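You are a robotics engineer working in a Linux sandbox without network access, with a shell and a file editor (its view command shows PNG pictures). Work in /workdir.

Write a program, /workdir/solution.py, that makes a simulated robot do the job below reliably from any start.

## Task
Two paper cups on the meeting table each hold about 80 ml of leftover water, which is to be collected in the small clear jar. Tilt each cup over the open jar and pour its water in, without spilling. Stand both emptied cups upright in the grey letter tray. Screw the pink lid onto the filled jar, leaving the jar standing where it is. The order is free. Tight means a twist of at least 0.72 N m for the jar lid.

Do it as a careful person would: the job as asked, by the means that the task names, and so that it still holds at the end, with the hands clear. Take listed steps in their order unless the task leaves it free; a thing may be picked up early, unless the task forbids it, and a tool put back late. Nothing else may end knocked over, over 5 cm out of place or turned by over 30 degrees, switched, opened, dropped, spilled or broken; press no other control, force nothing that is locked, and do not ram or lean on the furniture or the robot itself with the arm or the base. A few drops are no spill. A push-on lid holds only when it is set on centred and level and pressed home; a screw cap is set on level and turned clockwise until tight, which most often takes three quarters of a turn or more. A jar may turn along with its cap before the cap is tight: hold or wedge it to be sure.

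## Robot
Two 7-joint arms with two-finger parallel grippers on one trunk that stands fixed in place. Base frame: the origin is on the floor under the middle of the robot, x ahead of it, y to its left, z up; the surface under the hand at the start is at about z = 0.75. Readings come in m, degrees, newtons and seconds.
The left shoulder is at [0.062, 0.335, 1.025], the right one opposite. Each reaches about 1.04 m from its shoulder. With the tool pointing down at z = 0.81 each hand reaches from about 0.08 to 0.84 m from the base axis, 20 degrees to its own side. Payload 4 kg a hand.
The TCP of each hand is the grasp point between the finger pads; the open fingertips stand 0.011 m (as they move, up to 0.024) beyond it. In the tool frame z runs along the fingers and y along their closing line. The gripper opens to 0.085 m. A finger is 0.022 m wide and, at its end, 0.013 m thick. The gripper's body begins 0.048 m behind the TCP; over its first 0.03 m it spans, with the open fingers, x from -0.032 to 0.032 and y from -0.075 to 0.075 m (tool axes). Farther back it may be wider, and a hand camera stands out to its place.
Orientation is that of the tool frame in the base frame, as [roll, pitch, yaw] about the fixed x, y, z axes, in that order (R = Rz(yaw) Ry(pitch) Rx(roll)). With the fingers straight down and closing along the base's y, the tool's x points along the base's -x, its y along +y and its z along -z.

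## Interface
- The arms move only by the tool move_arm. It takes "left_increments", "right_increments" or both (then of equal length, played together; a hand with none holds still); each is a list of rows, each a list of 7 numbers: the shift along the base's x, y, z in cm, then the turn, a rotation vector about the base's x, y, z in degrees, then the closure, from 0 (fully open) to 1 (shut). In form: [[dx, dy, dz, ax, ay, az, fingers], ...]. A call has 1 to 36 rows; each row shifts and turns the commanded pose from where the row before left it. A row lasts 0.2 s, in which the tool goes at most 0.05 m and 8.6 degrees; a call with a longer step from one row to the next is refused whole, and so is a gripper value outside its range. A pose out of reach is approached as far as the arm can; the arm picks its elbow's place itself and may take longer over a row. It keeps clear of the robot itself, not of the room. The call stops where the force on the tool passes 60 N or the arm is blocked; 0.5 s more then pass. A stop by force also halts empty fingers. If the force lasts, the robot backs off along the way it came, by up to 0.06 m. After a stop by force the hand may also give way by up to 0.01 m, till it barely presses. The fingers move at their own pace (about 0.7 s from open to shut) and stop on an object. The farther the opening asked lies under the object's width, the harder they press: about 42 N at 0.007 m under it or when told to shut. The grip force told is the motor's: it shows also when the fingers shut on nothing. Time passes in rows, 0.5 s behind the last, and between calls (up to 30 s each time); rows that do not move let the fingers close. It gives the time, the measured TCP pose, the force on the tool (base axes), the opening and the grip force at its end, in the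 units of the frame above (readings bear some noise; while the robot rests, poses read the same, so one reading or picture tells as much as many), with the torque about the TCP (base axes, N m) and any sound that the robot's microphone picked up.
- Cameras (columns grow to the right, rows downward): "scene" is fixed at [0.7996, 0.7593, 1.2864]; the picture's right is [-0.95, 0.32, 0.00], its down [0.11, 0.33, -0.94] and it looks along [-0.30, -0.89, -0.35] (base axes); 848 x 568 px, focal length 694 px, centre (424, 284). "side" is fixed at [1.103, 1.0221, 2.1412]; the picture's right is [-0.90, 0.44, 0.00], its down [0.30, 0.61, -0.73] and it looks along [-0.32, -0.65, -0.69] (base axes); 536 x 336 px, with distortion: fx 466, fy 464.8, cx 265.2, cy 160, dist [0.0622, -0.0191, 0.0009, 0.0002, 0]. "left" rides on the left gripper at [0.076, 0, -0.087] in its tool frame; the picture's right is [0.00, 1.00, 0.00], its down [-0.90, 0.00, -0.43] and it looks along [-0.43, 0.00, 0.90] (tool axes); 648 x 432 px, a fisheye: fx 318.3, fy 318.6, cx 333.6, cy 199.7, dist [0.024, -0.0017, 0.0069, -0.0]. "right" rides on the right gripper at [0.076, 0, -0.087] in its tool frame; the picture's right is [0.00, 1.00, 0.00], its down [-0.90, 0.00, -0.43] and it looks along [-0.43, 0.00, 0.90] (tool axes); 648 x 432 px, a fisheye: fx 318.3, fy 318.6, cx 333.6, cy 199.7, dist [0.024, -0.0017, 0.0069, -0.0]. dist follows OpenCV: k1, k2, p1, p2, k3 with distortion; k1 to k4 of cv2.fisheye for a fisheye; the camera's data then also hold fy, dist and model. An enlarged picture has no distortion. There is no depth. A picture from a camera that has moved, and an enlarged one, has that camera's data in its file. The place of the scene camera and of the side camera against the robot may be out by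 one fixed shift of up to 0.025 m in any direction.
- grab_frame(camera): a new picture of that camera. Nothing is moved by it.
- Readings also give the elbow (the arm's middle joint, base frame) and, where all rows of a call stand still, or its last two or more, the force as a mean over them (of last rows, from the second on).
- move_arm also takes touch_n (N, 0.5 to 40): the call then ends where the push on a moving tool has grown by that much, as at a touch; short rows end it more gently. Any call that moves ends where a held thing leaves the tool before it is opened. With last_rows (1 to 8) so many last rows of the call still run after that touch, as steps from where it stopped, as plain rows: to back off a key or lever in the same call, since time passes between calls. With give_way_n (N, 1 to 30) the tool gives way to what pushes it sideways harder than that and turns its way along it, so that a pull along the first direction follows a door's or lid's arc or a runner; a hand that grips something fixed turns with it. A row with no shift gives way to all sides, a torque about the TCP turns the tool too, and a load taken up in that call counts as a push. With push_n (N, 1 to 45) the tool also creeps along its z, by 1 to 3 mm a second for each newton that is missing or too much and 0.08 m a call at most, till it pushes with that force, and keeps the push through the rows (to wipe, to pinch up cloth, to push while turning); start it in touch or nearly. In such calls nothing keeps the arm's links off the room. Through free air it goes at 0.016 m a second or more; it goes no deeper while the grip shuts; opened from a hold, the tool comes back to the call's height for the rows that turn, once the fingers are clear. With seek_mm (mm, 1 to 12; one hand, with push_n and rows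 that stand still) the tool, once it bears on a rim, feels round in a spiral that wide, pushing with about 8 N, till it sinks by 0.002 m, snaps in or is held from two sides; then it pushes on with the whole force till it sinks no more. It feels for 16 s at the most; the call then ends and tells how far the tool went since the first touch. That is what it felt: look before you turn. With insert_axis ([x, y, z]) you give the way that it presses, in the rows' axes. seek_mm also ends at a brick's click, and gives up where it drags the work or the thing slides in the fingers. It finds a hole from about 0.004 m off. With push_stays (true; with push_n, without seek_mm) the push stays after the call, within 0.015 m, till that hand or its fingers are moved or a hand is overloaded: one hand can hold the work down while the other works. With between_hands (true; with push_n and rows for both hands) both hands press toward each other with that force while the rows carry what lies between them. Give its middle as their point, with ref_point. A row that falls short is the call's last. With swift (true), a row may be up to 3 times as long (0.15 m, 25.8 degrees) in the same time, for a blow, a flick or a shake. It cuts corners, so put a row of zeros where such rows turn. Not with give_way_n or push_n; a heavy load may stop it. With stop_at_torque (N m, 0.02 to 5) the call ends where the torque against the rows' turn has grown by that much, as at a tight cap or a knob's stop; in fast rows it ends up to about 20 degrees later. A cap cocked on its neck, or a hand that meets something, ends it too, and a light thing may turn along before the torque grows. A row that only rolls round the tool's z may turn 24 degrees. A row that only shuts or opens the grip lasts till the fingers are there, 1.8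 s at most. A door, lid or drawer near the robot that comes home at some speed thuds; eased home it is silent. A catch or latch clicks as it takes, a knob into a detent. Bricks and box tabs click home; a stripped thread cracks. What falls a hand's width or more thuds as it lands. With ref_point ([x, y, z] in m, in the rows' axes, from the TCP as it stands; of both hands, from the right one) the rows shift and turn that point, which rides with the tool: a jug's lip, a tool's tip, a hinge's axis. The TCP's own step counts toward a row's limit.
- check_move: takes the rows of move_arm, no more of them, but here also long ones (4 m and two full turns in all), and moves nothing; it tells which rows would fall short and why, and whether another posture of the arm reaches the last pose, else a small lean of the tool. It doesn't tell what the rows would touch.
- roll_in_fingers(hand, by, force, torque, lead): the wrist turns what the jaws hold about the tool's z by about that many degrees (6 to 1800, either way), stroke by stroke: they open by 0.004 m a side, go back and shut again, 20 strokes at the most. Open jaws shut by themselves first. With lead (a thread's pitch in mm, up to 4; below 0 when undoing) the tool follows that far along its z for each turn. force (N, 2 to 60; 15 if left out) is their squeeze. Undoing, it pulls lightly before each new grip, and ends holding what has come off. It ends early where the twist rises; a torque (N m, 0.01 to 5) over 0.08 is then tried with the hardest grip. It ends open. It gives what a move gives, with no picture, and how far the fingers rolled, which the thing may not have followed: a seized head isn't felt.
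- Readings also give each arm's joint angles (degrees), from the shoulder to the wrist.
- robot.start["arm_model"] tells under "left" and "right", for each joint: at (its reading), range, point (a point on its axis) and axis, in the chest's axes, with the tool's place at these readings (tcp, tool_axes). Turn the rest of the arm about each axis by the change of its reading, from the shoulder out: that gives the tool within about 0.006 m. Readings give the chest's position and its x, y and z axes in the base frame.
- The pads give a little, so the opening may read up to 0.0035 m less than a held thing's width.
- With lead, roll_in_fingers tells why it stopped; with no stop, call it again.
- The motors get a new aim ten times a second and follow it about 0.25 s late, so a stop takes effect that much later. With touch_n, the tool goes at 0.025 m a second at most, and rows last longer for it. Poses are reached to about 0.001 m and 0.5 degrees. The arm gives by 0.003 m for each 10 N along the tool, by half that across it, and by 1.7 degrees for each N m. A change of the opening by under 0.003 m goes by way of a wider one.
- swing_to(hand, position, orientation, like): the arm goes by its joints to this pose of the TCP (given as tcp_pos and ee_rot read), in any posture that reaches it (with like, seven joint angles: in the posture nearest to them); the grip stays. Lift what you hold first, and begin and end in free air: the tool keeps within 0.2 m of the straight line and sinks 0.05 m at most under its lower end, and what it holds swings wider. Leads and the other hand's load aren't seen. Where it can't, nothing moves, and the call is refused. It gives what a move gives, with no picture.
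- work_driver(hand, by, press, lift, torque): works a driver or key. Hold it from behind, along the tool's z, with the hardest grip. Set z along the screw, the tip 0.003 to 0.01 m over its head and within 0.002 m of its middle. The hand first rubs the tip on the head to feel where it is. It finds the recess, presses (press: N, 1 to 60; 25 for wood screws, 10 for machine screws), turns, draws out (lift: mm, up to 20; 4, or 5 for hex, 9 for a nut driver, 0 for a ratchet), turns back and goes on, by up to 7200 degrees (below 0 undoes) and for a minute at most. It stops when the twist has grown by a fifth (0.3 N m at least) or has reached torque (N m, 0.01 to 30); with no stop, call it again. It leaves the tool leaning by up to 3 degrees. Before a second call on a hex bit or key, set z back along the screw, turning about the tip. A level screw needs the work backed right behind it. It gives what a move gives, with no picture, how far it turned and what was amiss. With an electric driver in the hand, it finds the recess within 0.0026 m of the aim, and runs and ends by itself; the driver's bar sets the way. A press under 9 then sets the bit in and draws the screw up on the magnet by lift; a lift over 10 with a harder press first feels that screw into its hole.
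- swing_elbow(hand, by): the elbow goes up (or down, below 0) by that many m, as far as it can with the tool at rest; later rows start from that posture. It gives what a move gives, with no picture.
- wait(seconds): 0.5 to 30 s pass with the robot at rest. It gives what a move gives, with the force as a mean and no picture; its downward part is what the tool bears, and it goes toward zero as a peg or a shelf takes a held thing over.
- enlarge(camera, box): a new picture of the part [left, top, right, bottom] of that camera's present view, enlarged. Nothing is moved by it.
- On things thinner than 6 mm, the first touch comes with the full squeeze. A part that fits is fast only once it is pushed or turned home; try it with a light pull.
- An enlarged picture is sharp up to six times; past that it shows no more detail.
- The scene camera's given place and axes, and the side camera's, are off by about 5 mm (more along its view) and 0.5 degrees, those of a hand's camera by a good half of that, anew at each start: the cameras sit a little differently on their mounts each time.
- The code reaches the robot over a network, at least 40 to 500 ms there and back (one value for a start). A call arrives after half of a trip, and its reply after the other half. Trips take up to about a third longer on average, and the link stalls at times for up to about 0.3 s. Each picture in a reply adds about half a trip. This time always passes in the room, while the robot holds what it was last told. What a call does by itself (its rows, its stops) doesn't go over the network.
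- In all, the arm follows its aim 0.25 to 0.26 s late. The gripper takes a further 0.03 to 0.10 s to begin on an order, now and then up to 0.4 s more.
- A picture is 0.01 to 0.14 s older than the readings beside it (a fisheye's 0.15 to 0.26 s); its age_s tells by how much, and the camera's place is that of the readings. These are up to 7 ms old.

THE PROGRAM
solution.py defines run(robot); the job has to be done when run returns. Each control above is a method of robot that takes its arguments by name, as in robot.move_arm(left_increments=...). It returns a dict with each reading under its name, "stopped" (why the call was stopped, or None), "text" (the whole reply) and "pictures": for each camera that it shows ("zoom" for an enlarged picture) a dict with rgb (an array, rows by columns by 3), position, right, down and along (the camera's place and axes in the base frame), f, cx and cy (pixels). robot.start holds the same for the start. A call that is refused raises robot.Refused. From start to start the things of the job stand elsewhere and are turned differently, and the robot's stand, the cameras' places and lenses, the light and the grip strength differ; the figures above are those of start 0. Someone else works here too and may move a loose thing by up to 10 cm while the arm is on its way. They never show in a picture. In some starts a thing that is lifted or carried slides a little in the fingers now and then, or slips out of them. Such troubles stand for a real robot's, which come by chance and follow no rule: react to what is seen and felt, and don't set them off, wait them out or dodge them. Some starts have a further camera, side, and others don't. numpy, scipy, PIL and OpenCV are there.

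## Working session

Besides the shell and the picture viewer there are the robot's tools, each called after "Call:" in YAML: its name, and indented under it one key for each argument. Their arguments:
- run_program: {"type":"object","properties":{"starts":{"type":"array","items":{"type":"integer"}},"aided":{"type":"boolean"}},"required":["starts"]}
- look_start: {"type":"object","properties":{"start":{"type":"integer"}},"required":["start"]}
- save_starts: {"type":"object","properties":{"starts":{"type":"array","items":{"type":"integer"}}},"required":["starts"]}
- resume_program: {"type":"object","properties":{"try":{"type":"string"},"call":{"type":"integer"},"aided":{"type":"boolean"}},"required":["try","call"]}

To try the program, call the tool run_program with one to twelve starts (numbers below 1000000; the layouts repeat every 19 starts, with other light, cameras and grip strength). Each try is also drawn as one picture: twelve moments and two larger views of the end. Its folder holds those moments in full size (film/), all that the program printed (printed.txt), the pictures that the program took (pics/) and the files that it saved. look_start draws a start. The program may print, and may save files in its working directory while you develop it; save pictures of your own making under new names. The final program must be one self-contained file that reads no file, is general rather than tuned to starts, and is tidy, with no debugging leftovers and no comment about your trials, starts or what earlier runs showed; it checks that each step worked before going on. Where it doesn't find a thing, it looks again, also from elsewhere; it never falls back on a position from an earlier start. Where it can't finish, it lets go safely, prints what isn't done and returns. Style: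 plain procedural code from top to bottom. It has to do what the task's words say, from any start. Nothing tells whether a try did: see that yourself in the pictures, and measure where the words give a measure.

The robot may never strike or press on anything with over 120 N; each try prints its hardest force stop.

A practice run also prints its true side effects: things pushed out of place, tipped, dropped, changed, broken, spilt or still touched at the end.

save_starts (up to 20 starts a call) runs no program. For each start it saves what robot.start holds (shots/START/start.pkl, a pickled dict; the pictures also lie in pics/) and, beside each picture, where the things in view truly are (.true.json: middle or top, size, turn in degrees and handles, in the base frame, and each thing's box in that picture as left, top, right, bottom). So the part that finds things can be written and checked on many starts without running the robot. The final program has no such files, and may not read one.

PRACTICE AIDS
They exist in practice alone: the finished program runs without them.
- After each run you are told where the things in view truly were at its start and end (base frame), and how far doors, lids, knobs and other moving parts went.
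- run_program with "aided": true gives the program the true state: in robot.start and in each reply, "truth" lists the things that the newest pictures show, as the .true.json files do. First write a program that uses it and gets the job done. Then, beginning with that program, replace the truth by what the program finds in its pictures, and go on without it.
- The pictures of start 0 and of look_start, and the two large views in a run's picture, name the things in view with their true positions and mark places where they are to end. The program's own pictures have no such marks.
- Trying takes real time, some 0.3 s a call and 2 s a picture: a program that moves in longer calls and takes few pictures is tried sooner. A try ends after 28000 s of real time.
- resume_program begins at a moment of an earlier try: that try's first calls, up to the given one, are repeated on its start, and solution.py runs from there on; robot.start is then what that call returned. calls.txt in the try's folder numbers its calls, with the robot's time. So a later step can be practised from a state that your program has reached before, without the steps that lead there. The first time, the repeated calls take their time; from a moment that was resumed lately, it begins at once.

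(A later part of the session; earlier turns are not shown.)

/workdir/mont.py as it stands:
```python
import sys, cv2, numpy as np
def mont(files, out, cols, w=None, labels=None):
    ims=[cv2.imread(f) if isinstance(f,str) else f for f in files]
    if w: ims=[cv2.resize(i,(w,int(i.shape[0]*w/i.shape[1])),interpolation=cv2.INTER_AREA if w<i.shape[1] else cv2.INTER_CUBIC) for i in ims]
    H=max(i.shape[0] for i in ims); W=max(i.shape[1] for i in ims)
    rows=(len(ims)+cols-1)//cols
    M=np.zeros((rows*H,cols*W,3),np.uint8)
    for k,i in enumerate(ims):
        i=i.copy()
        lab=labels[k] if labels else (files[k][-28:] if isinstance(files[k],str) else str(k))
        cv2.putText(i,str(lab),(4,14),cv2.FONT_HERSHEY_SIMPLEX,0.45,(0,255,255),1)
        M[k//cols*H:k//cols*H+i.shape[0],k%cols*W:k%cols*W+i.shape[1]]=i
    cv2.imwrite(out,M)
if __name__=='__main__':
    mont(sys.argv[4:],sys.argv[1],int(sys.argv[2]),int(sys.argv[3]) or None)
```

View /workdir/v/a.png

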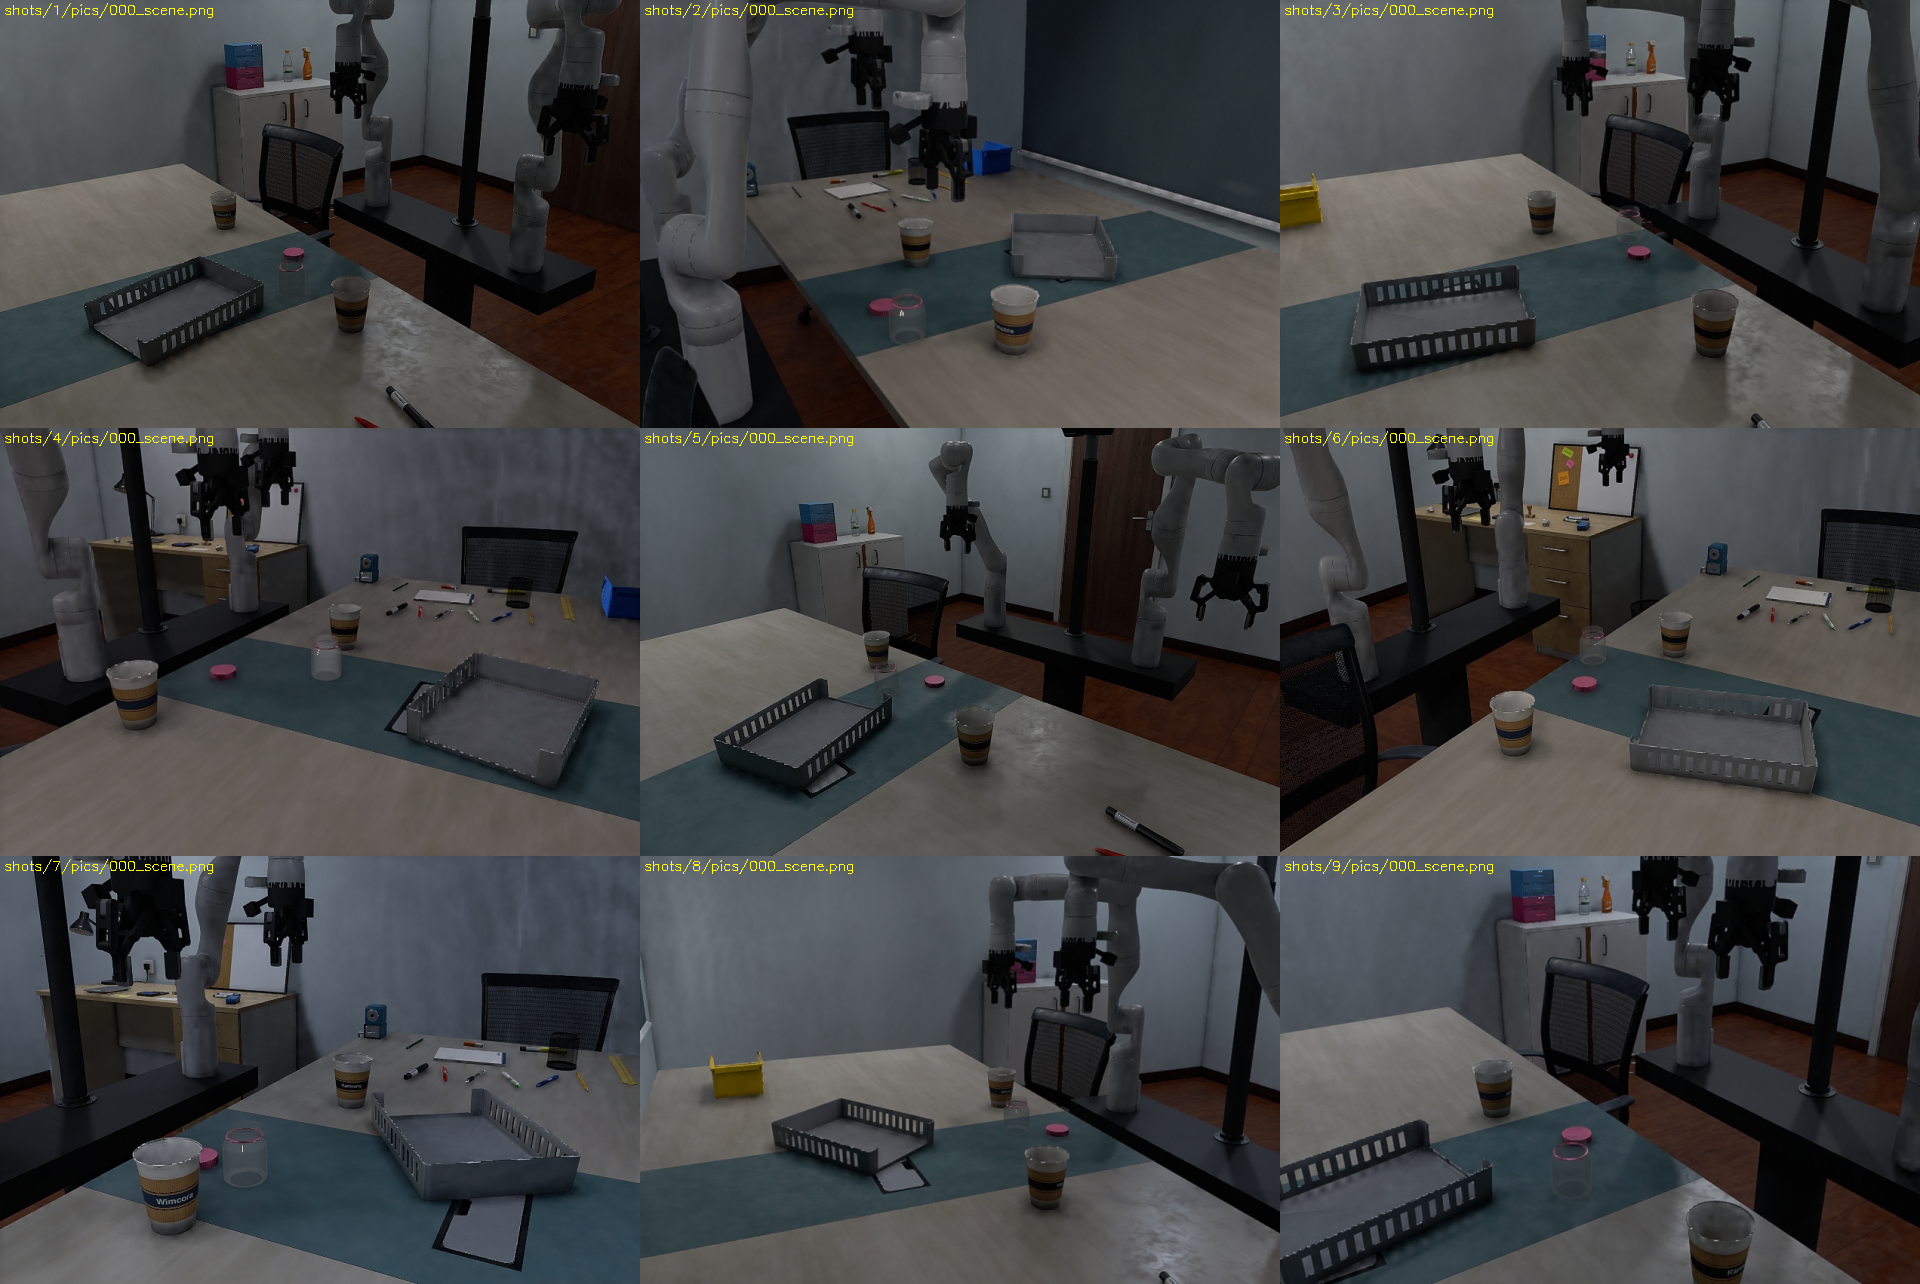

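View /workdir/v/b.png

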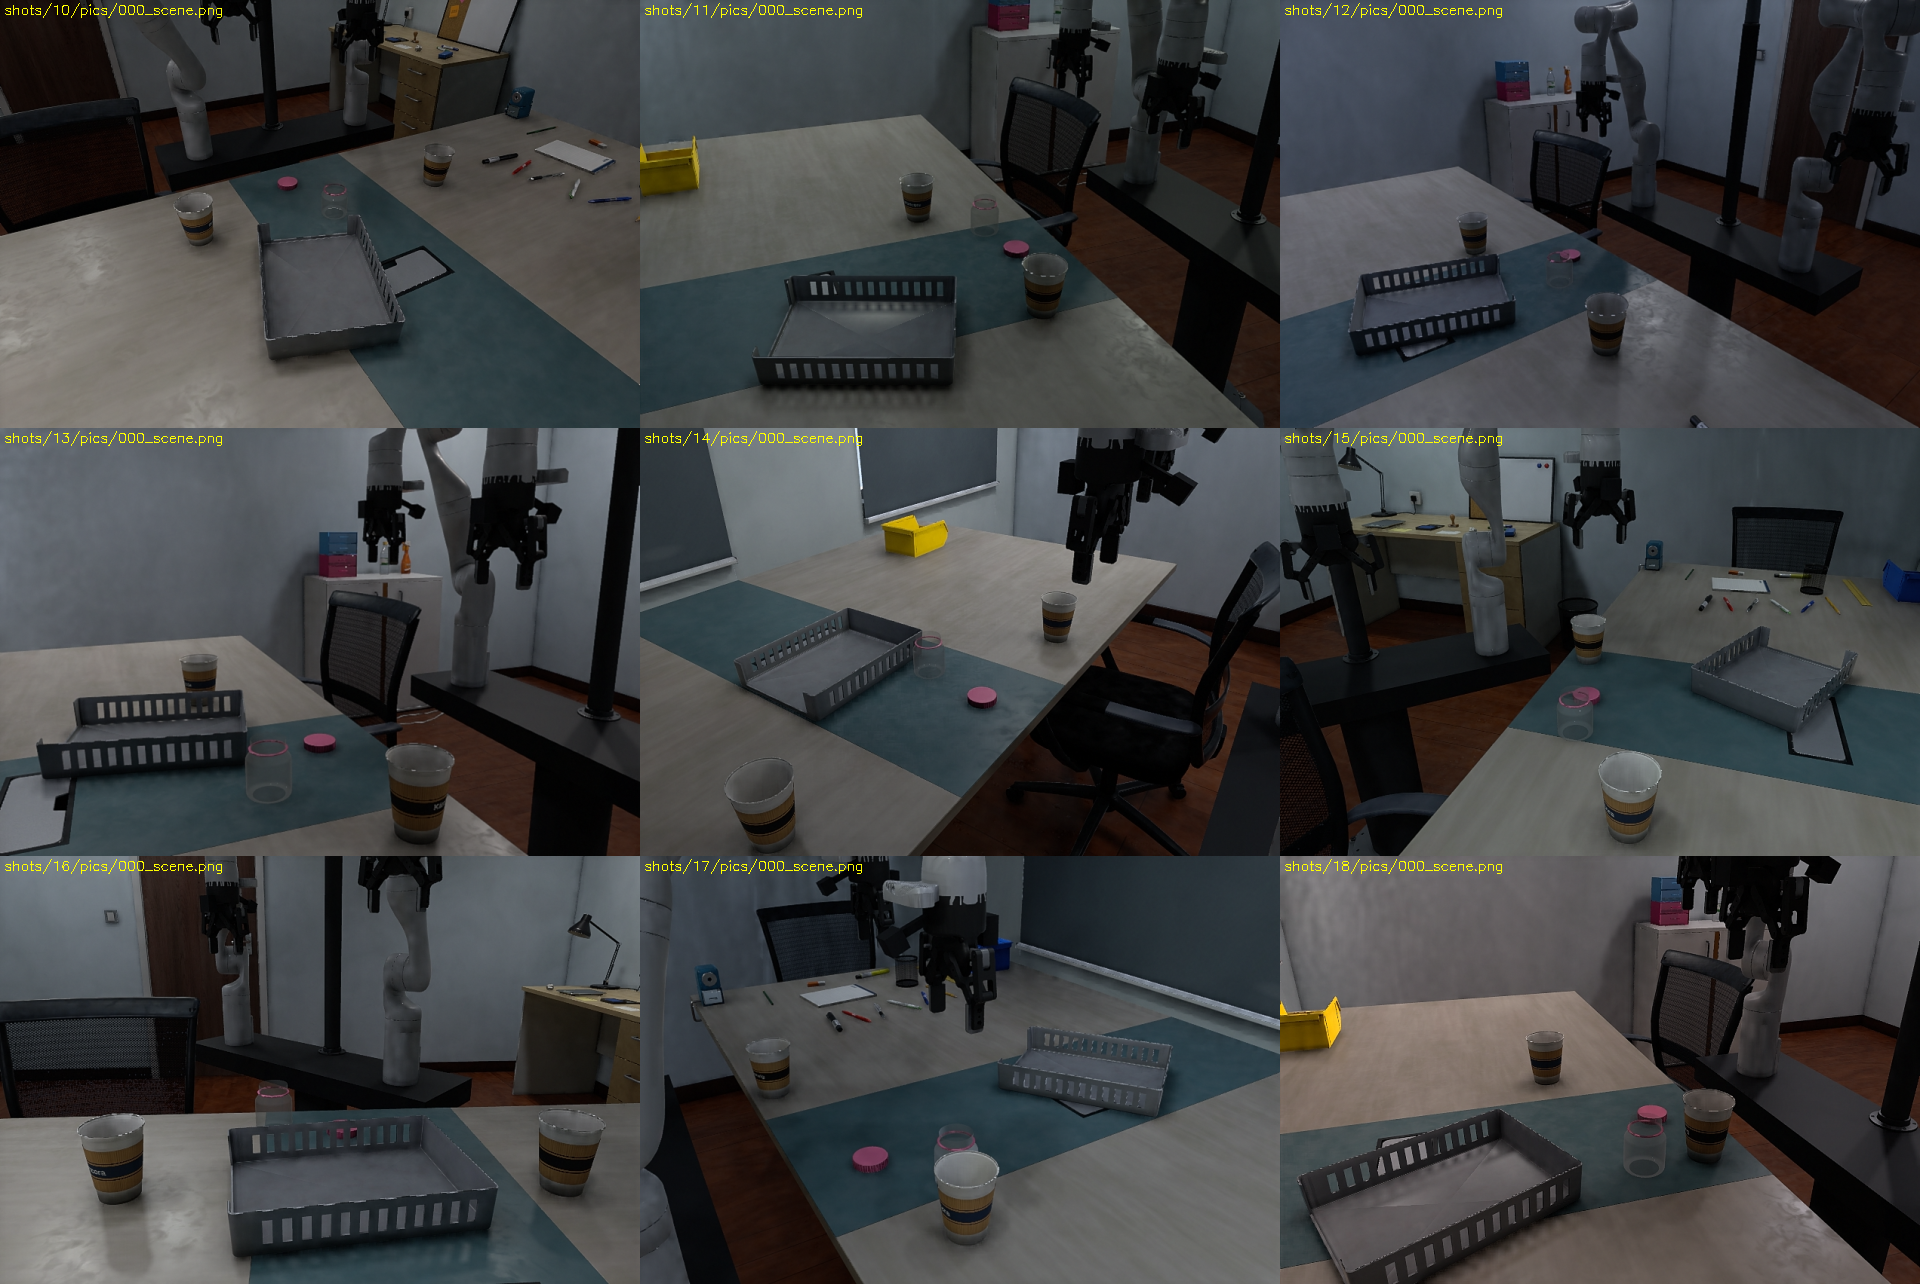

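```bash
cd /workdir; python3 mont.py v/a.png 3 640 shots/{1,2,4,7,13,15}/pics/000_right.png;  python3 mont.py v/b.png 3 640 shots/{1,2,4,7,13,16}/pics/000_left.png; python3 -c "
import cv2
a=cv2.imread('shots/7/pics/000_scene.png'); print(a.shape)
cv2.imwrite('v/c.png',cv2.resize(cv2.convertScaleAbs(a[330:520,150:400],alpha=1.8),None,fx=5,fy=5,interpolation=cv2.INTER_CUBIC))"
```

```text
(568, 848, 3)
```

View /workdir/v/a.png

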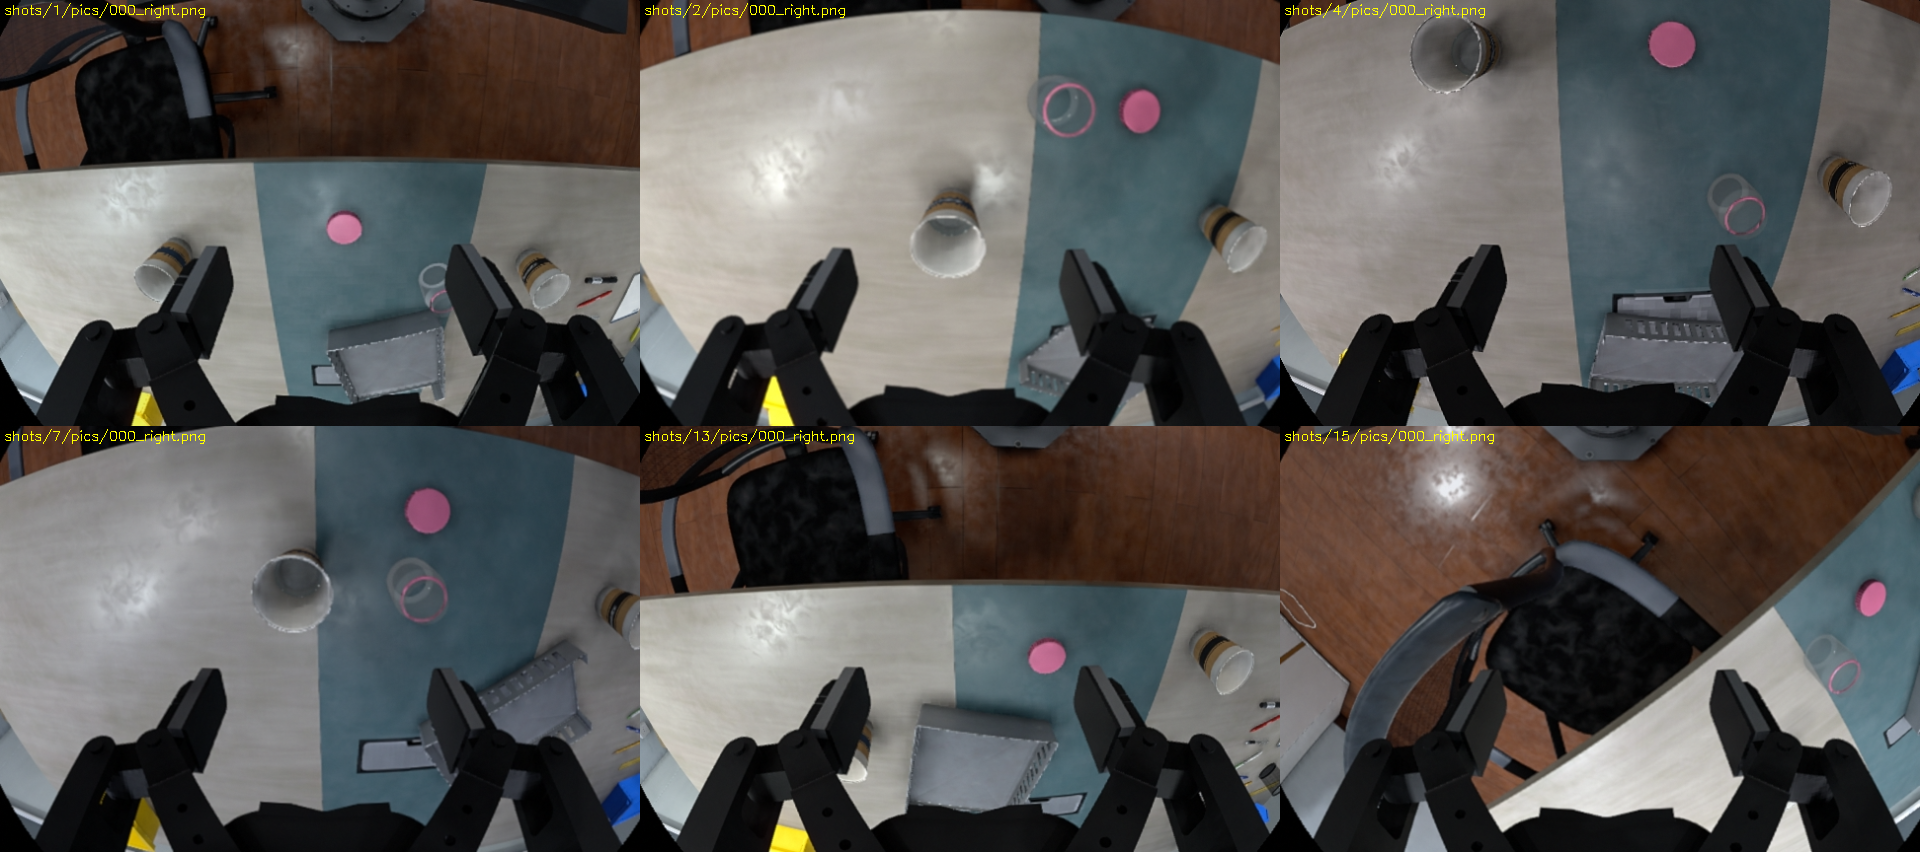

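View /workdir/v/c.png

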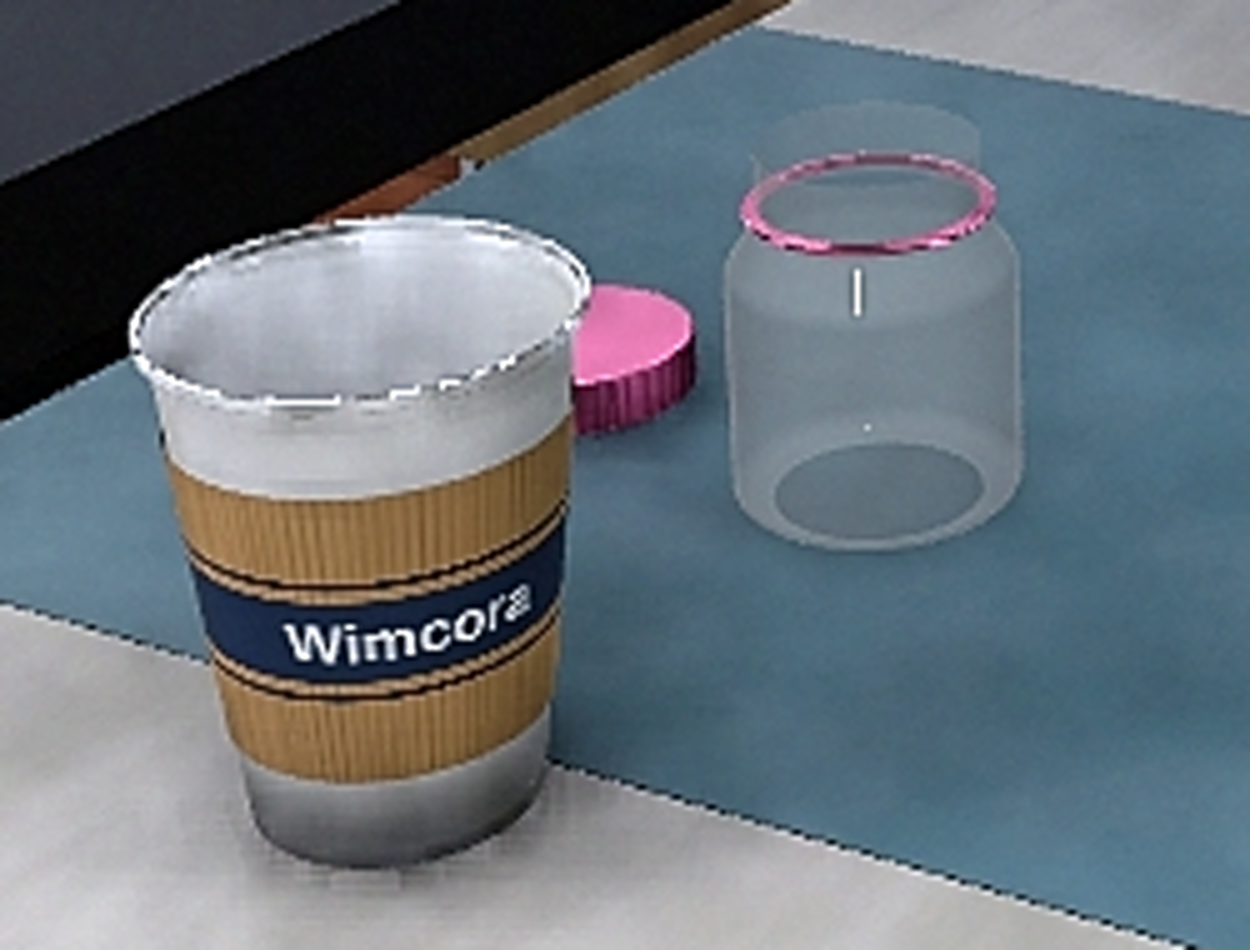

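```bash
cd /workdir; mkdir -p dev; cat > dev/base0.py <<'E'
import numpy as np, cv2, pickle, time
from scipy.spatial.transform import Rotation as Rot
def pose(r,h):
    return np.array(r[h+'_tcp_pos']), Rot.from_euler('xyz',r[h+'_ee_rot'],degrees=True).as_matrix()
def tool_R(az,pitch,roll=0):
    a,p=np.radians([az,pitch])
    z=np.array([np.cos(a)*np.cos(p),np.sin(a)*np.cos(p),-np.sin(p)])
    x=np.array([np.cos(a)*np.sin(p),np.sin(a)*np.sin(p),np.cos(p)])
    return np.c_[x,np.cross(z,x),z]@Rot.from_euler('z',roll,degrees=True).as_matrix()
class S: pass
def rows_to(p0,R0,p1,R1,g,v=0.04,w=8):
    d=np.array(p1)-p0; rv=Rot.from_matrix(R1@R0.T).as_rotvec(degrees=True)
    n=int(max(1,np.ceil(np.linalg.norm(d)/v),np.ceil(np.linalg.norm(rv)/w)))
    return [list(d/n*100)+list(rv/n)+[g]]*n
def move(robot,h,p,R=None,g=0,v=0.04,w=8,**k):
    p0,R0=pose(S.r,h)
    rows=rows_to(p0,R0,p,R0 if R is None else R,g,v,w)
    for i in range(0,len(rows),36):
        S.r=robot.move_arm(**{h+'_increments':rows[i:i+36]},**k)
        if S.r['stopped']: print('STOP',S.r['stopped']); break
    return S.r
def proj(c,P):
    P=np.atleast_2d(P)-c['position']; x,y,z=P@c['right'],P@c['down'],P@c['along']
    if c.get('model')=='fisheye':
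        r=np.hypot(x,y)+1e-12; t=np.arctan2(r,z); k=c['dist']; td=t*(1+k[0]*t**2+k[1]*t**4+k[2]*t**6+k[3]*t**8)
        return np.c_[c['f']*td*x/r+c['cx'],c['fy']*td*y/r+c['cy']]
    return np.c_[c['f']*x/z+c['cx'],c.get('fy',c['f'])*y/z+c['cy']]
LOG=[]
def keep(tag,r):
    LOG.append((tag,r)); pickle.dump(LOG,open('log.pkl','wb'))
def zoom(robot,cam,c,P,half,tag):
    u=proj(c,P)[0]; d=np.linalg.norm(np.array(P)-c['position']); s=half/d*c['f']
    H,W=c['rgb'].shape[:2]
    box=[max(0,int(u[0]-s)),max(0,int(u[1]-s)),min(W,int(u[0]+s)),min(H,int(u[1]+s))]
    r=robot.enlarge(camera=cam,box=box); keep(tag,r); return r
E
cat dev/base0.py > solution.py; cat >> solution.py <<'E'
def run(robot):
    import os,sys
    print(os.getcwd(), os.listdir('.'), sys.version, os.cpu_count())
    S.r=robot.start
    print(robot.start['truth'])
    keep('start',robot.start)
    T=robot.start['truth']; T=T['things'] if isinstance(T,dict) else T
    sc=robot.start['pictures']['scene']
    for o in T:
        P=o.get('centre',o.get('top'))
        try:
            r=zoom(robot,'scene',sc,P,0.22 if 'tray' in o['name'] else 0.075,o['name'])
            print(r['text'], {k:(v if k!='rgb' else v.shape) for k,v in r['pictures']['zoom'].items()}, list(r))
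        except robot.Refused as e: print('ref',e)
    r=robot.check_move(right_increments=[[60,0,-20,0,0,0,0]]); print(r['text'], list(r))
    r=robot.check_move(right_increments=[[0,0,0,0,0,170,0],[10,0,0,0,-70,0,0]]); print(r['text'])
    r=robot.check_move(right_increments=[[0,0,0,0,0,-170,0],[10,0,0,0,-70,0,0]]); print(r['text'])
    r=robot.check_move(right_increments=[[0,50,0,0,0,0,0]]); print(r['text'])
    r=robot.swing_to(hand='right',position=[0.6,-0.4,1.05],orientation=list(Rot.from_matrix(tool_R(10,30)).as_euler('xyz',degrees=True))); S.r=r
    print(r['text']); keep('swing',r)
    r=move(robot,'right',[0.62,-0.42,0.97],tool_R(10,20)); print(r['text'],list(r['pictures'])); keep('move',r)
    r=robot.grab_frame(camera='scene'); print(r['text'],list(r)); keep('scene',r)
    zoom(robot,'scene',sc,np.array([0.53,-0.43,1.0]),0.17,'grip')
    r=robot.grab_frame(camera='right'); keep('right',r)
    r=robot.grab_frame(camera='side'); keep('side',r)
E
```

```text
(no output)
```

Call:
run_program:
  starts: [7]
  aided: true

```text
start 7: the program ran to its end; ended at 9 s after 15 calls; force stops 0; side effects: none; picture: runs/002_start7/film.png
truly, at the start (base frame, m): paper cup middle [0.546, 0.25, 0.806], turned 20.0 degrees; plastic jar middle [0.524, -0.166, 0.796], turned -159.0 degrees; letter tray top [0.821, 0.094, 0.754], turned -147.0 degrees; paper cup middle [0.506, -0.325, 0.806], turned 51.0 degrees; jar lid middle [0.42, -0.15, 0.757], turned -90.0 degrees
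truly, at the end (base frame, m): paper cup middle [0.546, 0.25, 0.806], turned 20.0 degrees; plastic jar middle [0.524, -0.166, 0.796], turned -159.0 degrees; letter tray top [0.821, 0.094, 0.754], turned -147.0 degrees; paper cup middle [0.506, -0.325, 0.806], turned 51.0 degrees; jar lid middle [0.42, -0.15, 0.757], turned -90.0 degrees
s an f, cx and cy of its own {'position': array([ 0.9573, -0.8412,  1.1655]), 'right': array([0.9033, 0.4289, 0.    ]), 'down': array([ 0.1139, -0.2398, -0.9641]), 'along': array([-0.4135,  0.8709, -0.2655]), 'f': 3660.8, 'cx': 1166.6, 'cy': -370.0, 'age_s': 0.055, 'rgb': (568, 848, 3)} ['stopped', 'text', '5.21 times; it has an f, cx and cy of its own', 'truth', 'pictures']
right hand would fall short: row 1 (row 1: joint 4, 7 at its end (1 is at the shoulder); short by 0.344 m and 0.0 degrees; no clear posture reaches the last pose from here) ['stopped', 'text', 'right hand would fall short', 'truth', 'pictures']
right hand would fall short: row 1, 2 (row 1: joint 6, 7 at its end (1 is at the shoulder); short by 0.001 m and 110.0 degrees; another posture of the arm reaches the last pose)
every row is in reach
right hand would fall short: row 1 (row 1: the arm would meet the other arm; short by 0.184 m and 0.0 degrees; no clear posture reaches the last pose from here)
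t: 7.3
left_tcp_pos: [0.4358, 0.1469, 1.0846]
left_ee_rot: [180.0, 0.0, -180.0]
left_ft_force: [-0.5, -0.4, -0.3]
left_moment: [0.02, 0.01, -0.01]
left_finger_gap: 0.0855
left_gripper_force: 0.0
left_joint angles: [1.1, 17.8, -34.7, 81.4, 10.1, 83.9, 144.5]
left_elbow: [0.1848, 0.332, 1.4289]
right_tcp_pos: [0.6, -0.4004, 1.05]
right_ee_rot: [-179.9, -60.2, 10.1]
right_ft_force: [0.1, 0.3, 0.2]
right_moment: [0.0, 0.0, -0.01]
right_finger_gap: 0.0851
right_gripper_force: 0.0
right_joint angles: [-77.3, 31.7, -74.9, 124.1, -17.7, -10.7, 50.9]
right_elbow: [0.0998, -0.5418, 1.3837]
chest position: [-0.0001, -0.0001, 1.0246]
chest axes: [[1.0, 0.0, 0.0], [0.0, 1.0, 0.0], [0.0, 0.0, 1.0]]
t: 8.5
left_tcp_pos: [0.4357, 0.147, 1.0847]
left_ee_rot: [180.0, 0.0, -180.0]
left_ft_force: [-0.4, 0.0, 0.7]
left_moment: [0.03, 0.03, -0.01]
left_finger_gap: 0.0855
left_gripper_force: 0.1
left_joint angles: [1.1, 17.8, -34.7, 81.5, 10.1, 83.8, 144.5]
left_elbow: [0.1848, 0.332, 1.4289]
right_tcp_pos: [0.6218, -0.4183, 0.97]
right_ee_rot: [-179.4, -69.9, 9.4]
right_ft_force: [-0.4, 0.3, 0.7]
right_moment: [-0.03, 0.02, 0.0]
right_finger_gap: 0.0851
right_gripper_force: 0.0
right_joint angles: [-70.7, 57.5, -68.3, 130.8, -0.1, -37.4, 56.4]
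right_elbow: [0.1671, -0.6655, 1.2573]
right joints allow a turn about the tool's z of: [330.0, -250.0]
chest position: [-0.0001, -0.0, 1.0246]
chest axes: [[1.0, 0.0, 0.0], [0.0, 1.0, -0.0001], [0.0, 0.0001, 1.0]] []
taken ['stopped', 'text', 'taken', 'truth', 'pictures']
```

```bash
cd /workdir; ls runs runs/002_start7 runs/002_start7/pics; cat runs/002_start7/calls.txt; head -c 2500 runs/002_start7/printed.txt
```

```text
runs:
002_start7

runs/002_start7:
calls.txt
film
film.png
log.pkl
pics
printed.txt
solution.py

runs/002_start7/pics:
000_left.json
000_left.png
000_right.json
000_right.png
000_scene.json
000_scene.png
000_side.json
000_side.png
001_zoom.json
001_zoom.png
002_zoom.json
002_zoom.png
003_zoom.json
003_zoom.png
004_zoom.json
004_zoom.png
005_zoom.json
005_zoom.png
013_scene.json
013_scene.png
014_zoom.json
014_zoom.png
015_right.json
015_right.png
016_side.json
016_side.png
1 0.1 s enlarge
2 0.3 s enlarge
3 0.4 s enlarge
4 0.6 s enlarge
5 0.7 s enlarge
6 0.9 s check_move
7 1.0 s check_move
8 1.1 s check_move
9 1.2 s check_move
10 7.3 s swing_to
11 8.5 s move_arm
12 8.7 s grab_frame
13 8.8 s enlarge
14 9.0 s grab_frame
15 9.2 s grab_frame
/workdir/runs/002_start7 ['.link', 'solution.py', 'printed.txt', 'pics'] 3.13.15 (main, Aug  5 2026, 12:25:43) [GCC 15.3.0] 2
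[{'name': 'paper cup', 'centre': [0.546, 0.25, 0.806], 'size': [0.09, 0.088, 0.112], 'yaw': 20.0, 'tilt': 0, 'foot_top_z': [0.75, 0.862]}, {'name': 'plastic jar', 'centre': [0.524, -0.166, 0.796], 'size': [0.072, 0.072, 0.093], 'yaw': -159.0, 'tilt': 0, 'foot_top_z': [0.75, 0.843]}, {'name': 'letter tray', 'top': [0.821, 0.094, 0.754], 'size': [0.24, 0.33], 'yaw': -147.0}, {'name': 'paper cup', 'centre': [0.506, -0.325, 0.806], 'size': [0.09, 0.088, 0.112], 'yaw': 51.0, 'tilt': 0, 'foot_top_z': [0.75, 0.862]}, {'name': 'jar lid', 'centre': [0.42, -0.15, 0.757], 'size': [0.061, 0.061, 0.015], 'yaw': -90.0, 'tilt': 0, 'foot_top_z': [0.75, 0.765]}]
6.53 times; it has an f, cx and cy of its own {'position': array([ 0.9573, -0.8412,  1.1655]), 'right': array([0.9033, 0.4289, 0.    ]), 'down': array([ 0.1139, -0.2398, -0.9641]), 'along': array([-0.4135,  0.8709, -0.2655]), 'f': 4586.6, 'cx': 64.9, 'cy': 143.6, 'age_s': 0.092, 'rgb': (568, 848, 3)} ['stopped', 'text', '6.53 times; it has an f, cx and cy of its own', 'truth', 'pictures']
4.77 times; it has an f, cx and cy of its own {'position': array([ 0.9573, -0.8412,  1.1655]), 'right': array([0.9033, 0.4289, 0.    ]), 'down': array([ 0.1139, -0.2398, -0.9641]), 'along': array([-0.4135,  0.8709, -0.2655]), 'f': 3353.2, 'cx': 822.6, 'cy': -276.8, 'age_s': 0.062, 'rgb': (568, 848, 3)} ['stopped', 'text', '4.77 times; it has an f, cx and cy of its own', 'truth', 'pictures']
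1.89 times; it has an f, cx and cy of its own {'position': array([ 0.9573, -0.8412,  1.1655]), 'right': array([0.9033, 0.4289, 0.    ]), 'down': array([ 0.1139, -0.2398, -0.9641]), 'along': array([-0.4135,  0.8709, -0.2655]), 'f': 1330.1, 'cx': 47.2, 'cy': 71.9, 'age_s': 0.079, 'rgb': (568, 848, 3)} ['stopped', 'text', '1.89 times; it has an f, cx and cy of its own', 'truth', 'pictures']
4.18 times; it has an f, cx and cy of its own {'position': array([ 0.9573, -0.8412,  1.1655]), 'right': array([0.9033, 0.4289, 0.    ]), 'down': array([ 0.1139, -0.2398, -0.9641]), 'along': array([-0.4135,  0.8709, -0.2655]), 'f': 2934.1, 'cx': 1171.6, 'cy': -400.9, 'age_s': 0.095, 'rgb': (568, 848, 3)} ['stopped', 'text', '4.18 times; it has an f, cx and cy of its own', 'truth', 'pictures']
5.21 times; it has an f, cx and cy of its own {'position': array([ 0.9573, -0.8412,  1.1655]), 'right': array([0.9033, 0.4289, 0.    ]), 'down': arr
```

```bash
cd /workdir; python3 -c "
import cv2
from mont import mont
P='runs/002_start7/pics/'
mont([cv2.convertScaleAbs(cv2.imread(P+f+'.png'),alpha=1.8) for f in ['004_zoom','002_zoom','003_zoom','014_zoom']],'v/a.png',2)"
```

```text
(no output)
```

View /workdir/v/a.png

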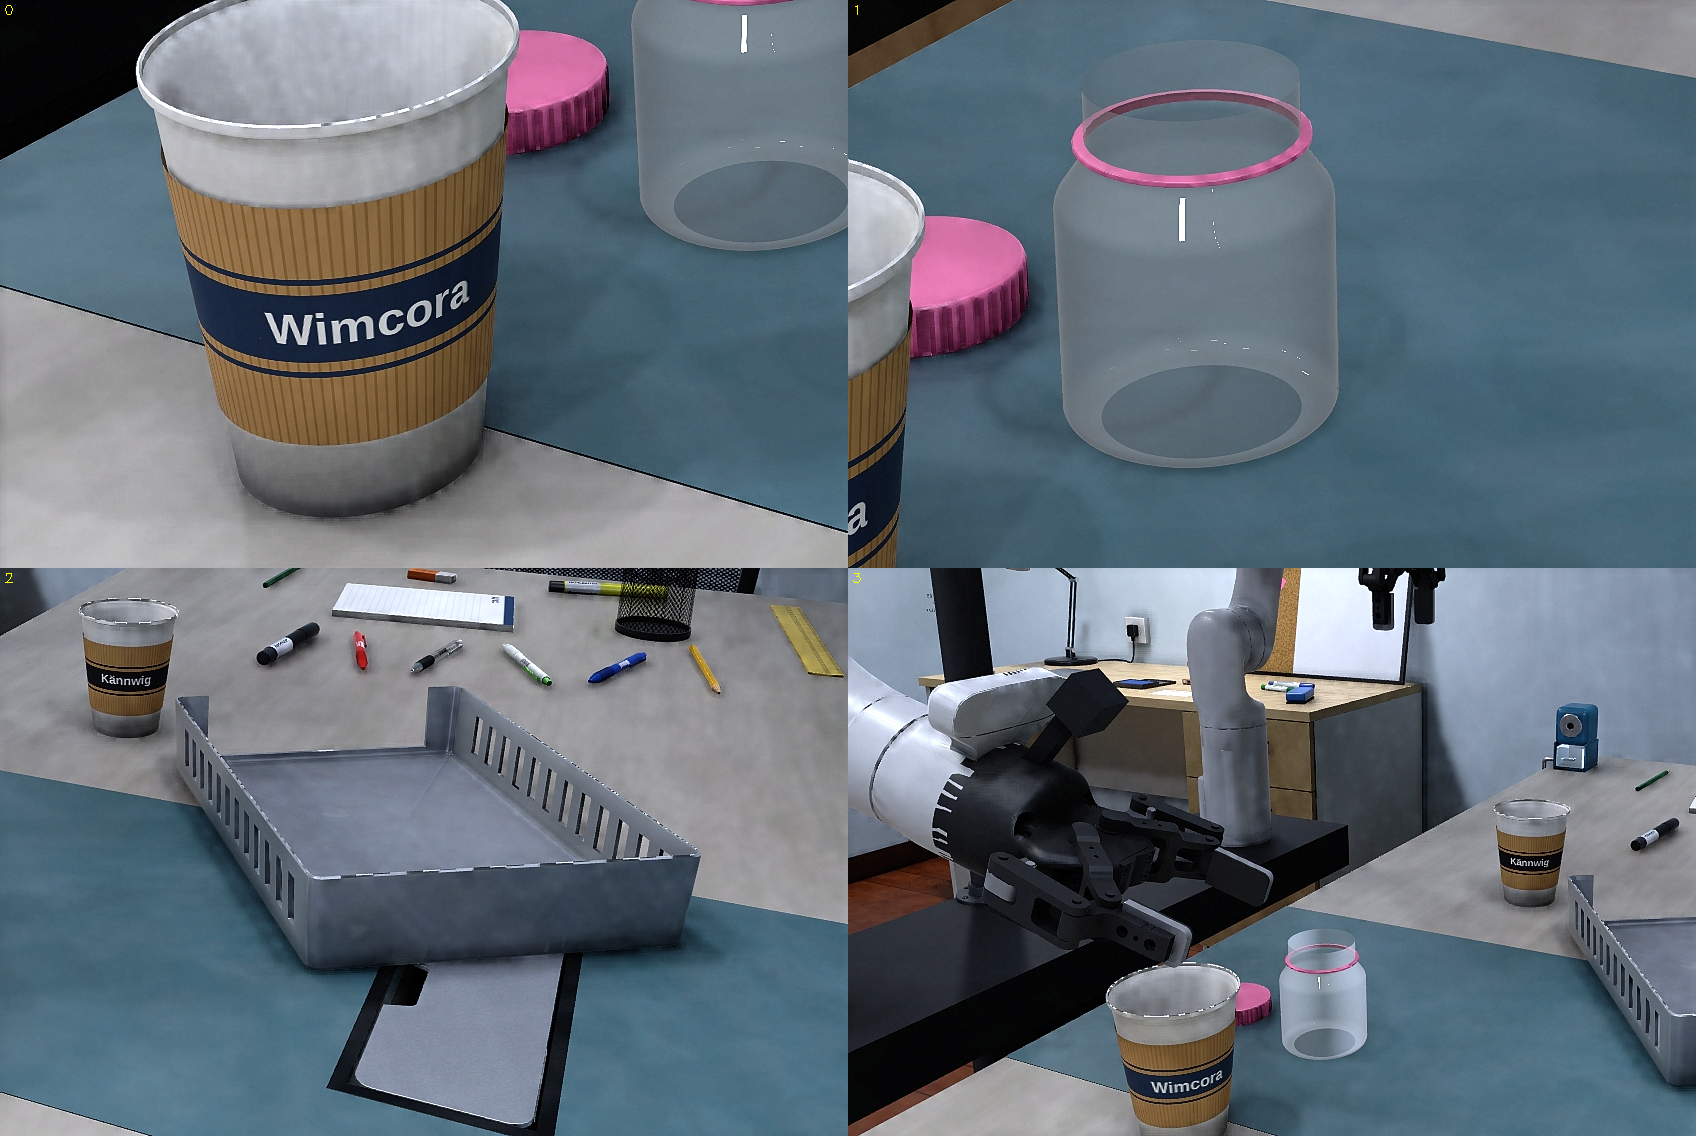

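```bash
cd /workdir; cat > dev/m1.py <<'E'
import pickle, numpy as np, sys
sys.path.insert(0,'dev'); from base0 import *
from scipy.optimize import least_squares
def st(i): return pickle.load(open(f'shots/{i}/start.pkl','rb'))
def ray(c,u,v):
    d=c['right']*(u-c['cx'])/c['f']+c['down']*(v-c['cy'])/c['f']+c['along']; return d/np.linalg.norm(d)
lid={1:(.57,-.1),3:(.42,-.15),9:(.57,-.1),13:(.62,-.05),16:(.438,.438)}
def room(i,p,d):
    R=Rot.from_euler('z',-45 if i==16 else 0,degrees=True).as_matrix()
    return R@(p-np.array([*lid[i],0])),R@d
for obs in ({1:(348,164),3:(433,152),9:(352,135),13:(437,217)},{1:(454,192),3:(546,185),9:(485,164),13:(556,232),16:(258,191)}):
    A=np.zeros((3,3));b=np.zeros(3)
    for i,uv in obs.items():
        c=st(i)['pictures']['scene']; p,d=room(i,c['position'],ray(c,*uv)); M=np.eye(3)-np.outer(d,d); A+=M;b+=M@p
    print('chair corner rel. lid',np.linalg.solve(A,b))
L=pickle.load(open('runs/002_start7/log.pkl','rb'))
Z=[r['pictures']['zoom'] for t,r in L[1:6]]
# tray
c=Z[2]
pts={'b1':(308,400),'b2':(683,377),'t1':(305,310),'t2':(700,284),'t3':(462,118),'t3i':(428,119),'t4':(176,128),'t4i':(207,128),'lip':(426,178),'f3':(448,186)}
for k in ('b1','b2'):
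    d=ray(c,*pts[k]); print(k,c['position']+d*(0.75-c['position'][2])/d[2])
yaw=np.radians(-147); R=Rot.from_euler('z',yaw).as_matrix(); C=np.array([.821,.094,0])
def f(x):
    a,b,h,a0,b0,e,hl=x[:7]; off=np.r_[x[7:9],0]
    P={'b1':(a0,b0,0),'b2':(-a0,b0,0),'t1':(a,b,h),'t2':(-a,b,h),'t3':(-a,-b,h),'t4':(a,-b,h),'t3i':(-a+e,-b,h),'t4i':(a-e,-b,h),'lip':(-a+e,-b,hl)}
    return np.concatenate([proj(c,C+off+R@np.array(P[k])+[0,0,.75])[0]-pts[k] for k in P])
s=least_squares(f,[.12,.165,.06,.12,.165,.02,.01,0,0]); print(s.x.round(4),s.fun.round(1))
E
python3 dev/m1.py
```

```text
chair corner rel. lid [-0.38399032 -0.85323416  0.94211932]
chair corner rel. lid [-0.44002972 -0.35421713  0.95113858]
b1 [ 0.7853528 -0.1016602  0.75     ]
b2 [0.99521926 0.03045772 0.75      ]
[ 0.1293  0.1773  0.0629  0.1248  0.1786  0.0287  0.0079 -0.0278  0.0204] [ 0.1  1.4 -0.1 -1.5  0.6 -2.1  1.1  0.3 -1.7  0.  -1.2  1.9  1.5  0.3
  0.3  0.5 -1.2 -0.1]
```

```bash
cd /workdir; cat >> dev/base0.py <<'E'
SH={'left':np.array([0.062,0.335,1.025]),'right':np.array([0.062,-0.335,1.025])}
def ik(hand,p,R,psi=0):
    a,b=0.4208,0.3143
    W=p-0.3095*R[:,2]; v=W-SH[hand]; d=np.linalg.norm(v); u=v/d; d=min(d,a+b-1e-4)
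    up=np.array([0,0,1.])-u*u[2]; up/=np.linalg.norm(up); side=np.cross(up,u)
    al=(a*a-b*b+d*d)/(2*d); h=np.sqrt(a*a-al*al)
    e1=(al*u+h*(np.cos(np.radians(psi))*up+np.sin(np.radians(psi))*side))/a; e2=(d*u-a*e1)/b
    y=np.cross(e1,e2); y/=np.linalg.norm(y)
    q123=Rot.from_matrix(np.c_[np.cross(y,e1),y,e1]).as_euler('ZYZ',degrees=True)
    q4=np.degrees(np.arccos(e1@e2))
    w=Rot.from_matrix(np.c_[np.cross(y,e2),y,e2].T@R@np.diag([-1,-1,1.])).as_euler('ZYZ',degrees=True)
    if abs(w[0])>90: w=np.array([w[0]-180*np.sign(w[0]),-w[1],w[2]-180*np.sign(w[2])])
    q=np.r_[q123,q4,w]
    return q*(np.array([-1,1,1,1,1,1,1]) if hand=='left' else np.array([1,1,-1,1,-1,1,-1]))
def swing(robot,h,p,R,psi=0):
    q=ik(h,np.array(p),R,psi)
    S.r=robot.swing_to(hand=h,position=[float(x) for x in p],orientation=[float(x) for x in Rot.from_matrix(R).as_euler('xyz',degrees=True)],like=[float(x) for x in q])
    print('swing want',q.round(0),'got',S.r[h+'_joint angles'],S.r['stopped'])
def st(h,tag=''):
    r=S.r; print(tag,'t',r['t'],r[h+'_tcp_pos'],r[h+'_ee_rot'],'F',r[h+'_ft_force'],'M',r[h+'_moment'],'gap',r[h+'_finger_gap'],r[h+'_gripper_force'],'q',r[h+'_joint angles'],r['stopped'] or '')
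    extra=[l for l in r['text'].split('\n') if not l.startswith(('t:','left_','right_','chest','left joints','right joints'))]
    if extra: print('    ',extra)
def hold(robot,h,g,n=1,**k):
    S.r=robot.move_arm(**{h+'_increments':[[0,0,0,0,0,0,g]]*n},**k); return S.r
def snap(robot,cam,tag=''):
    r=robot.grab_frame(camera=cam); keep(tag or cam,dict(S.r,**r)); return r
def truth(r,name):
    return [o for o in r['truth'] if name in o['name']]
def path(robot,h,poses,g,**k):
    p0,R0=pose(S.r,h); rows=[]
    for p,R in poses:
        rows.append(list((p-p0)*100)+list(Rot.from_matrix(R@R0.T).as_rotvec(degrees=True))+[g]); p0,R0=p,R
    S.r=robot.move_arm(**{h+'_increments':rows},**k); return S.r
E
cat dev/base0.py > solution.py; cat >> solution.py <<'E'
def run(robot):
    S.r=robot.start; sc=S.r['pictures']['scene']
    h='right'
    cup=np.array(min(truth(S.r,'cup'),key=lambda o:o['centre'][1])['centre']); jar=np.array(truth(S.r,'jar')[0]['centre'])
    jar=np.array(truth(S.r,'plastic jar')[0]['centre'])
    swing(robot,'left',[0.35,0.6,1.2],tool_R(30,60))
    az=10; R=tool_R(az,25); f=np.array([np.cos(np.radians(az)),np.sin(np.radians(az)),0]); Z=np.array([0,0,1.])
    G=np.array([cup[0],cup[1],0.75+0.062])-0.008*f
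    swing(robot,h,G-0.07*f+0.15*Z,R); snap(robot,h)
    move(robot,h,G-0.07*f+0.03*Z,R); st(h,'pre'); snap(robot,h)
    move(robot,h,G,R,touch_n=3); st(h,'at'); snap(robot,h)
    zoom(robot,'scene',sc,G,0.12,'z')
    g=1-0.072/0.085
    hold(robot,h,g); st(h,'grip'); 
    S.r=robot.wait(seconds=3); st(h,'wait')
    move(robot,h,G+0.12*Z,R,g,v=0.015); st(h,'lift'); r=snap(robot,h); print(truth(r,'cup'))
    S.r=robot.wait(seconds=3); st(h,'wait')
    rim=R.T@(np.array([cup[0],cup[1],0.862])-G); ax=R.T@Z
    def pour(az,roll,hh=0.018,short=0.008):
        Rr=tool_R(az,25,roll); u=Rr@ax; dn=-Z+u*u[2]; dn/=np.linalg.norm(dn)
        lip=Rr@rim+0.044*dn; o=u-Z*u[2]; o/=np.linalg.norm(o)
        return np.array([jar[0],jar[1],0.843+hh])-short*o-lip,Rr,np.degrees(np.arccos(u[2]))
    p,Rr,t=pour(25,-45,0.05,0.02)
    move(robot,h,np.r_[p[:2],G[2]+0.12],tool_R(25,25),g,v=0.02,w=3); st(h,'carried'); snap(robot,h)
    move(robot,h,p,Rr,g,v=0.01,w=3); st(h,'45'); 
    p,Rr,t=pour(25,-62); move(robot,h,p,Rr,g,v=0.005,w=2); st(h,'62'); r=snap(robot,h); print(truth(r,''))
    zoom(robot,'scene',sc,jar+0.06*Z,0.11,'z')
    for r0 in range(62,118,8):
        path(robot,h,[pour(25,-r0-k*0.5)[:2] for k in range(1,17)],g); st(h,'roll %d tilt %.0f'%(r0+8,pour(25,-r0-8)[2]))
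        snap(robot,h); zoom(robot,'scene',sc,jar+0.06*Z,0.11,'z')
        S.r=robot.wait(seconds=2); print('   F',S.r[h+'_ft_force'])
    print(truth(S.r,''))
    path(robot,h,[pour(25,-118+k*4,0.018+0.002*k)[:2] for k in range(1,20)],g); st(h,'back')
    move(robot,h,G+0.14*Z,R,g); st(h,'back'); snap(robot,h)
    S.r=robot.wait(seconds=3); st(h,'wait')
    move(robot,h,G+0.01*Z,R,g); move(robot,h,G-0.01*Z,R,g,v=0.002,touch_n=2); st(h,'down')
    hold(robot,h,0); move(robot,h,G-0.07*f+0.03*Z,R); st(h,'off'); snap(robot,h)
E
```

```text
(no output)
```

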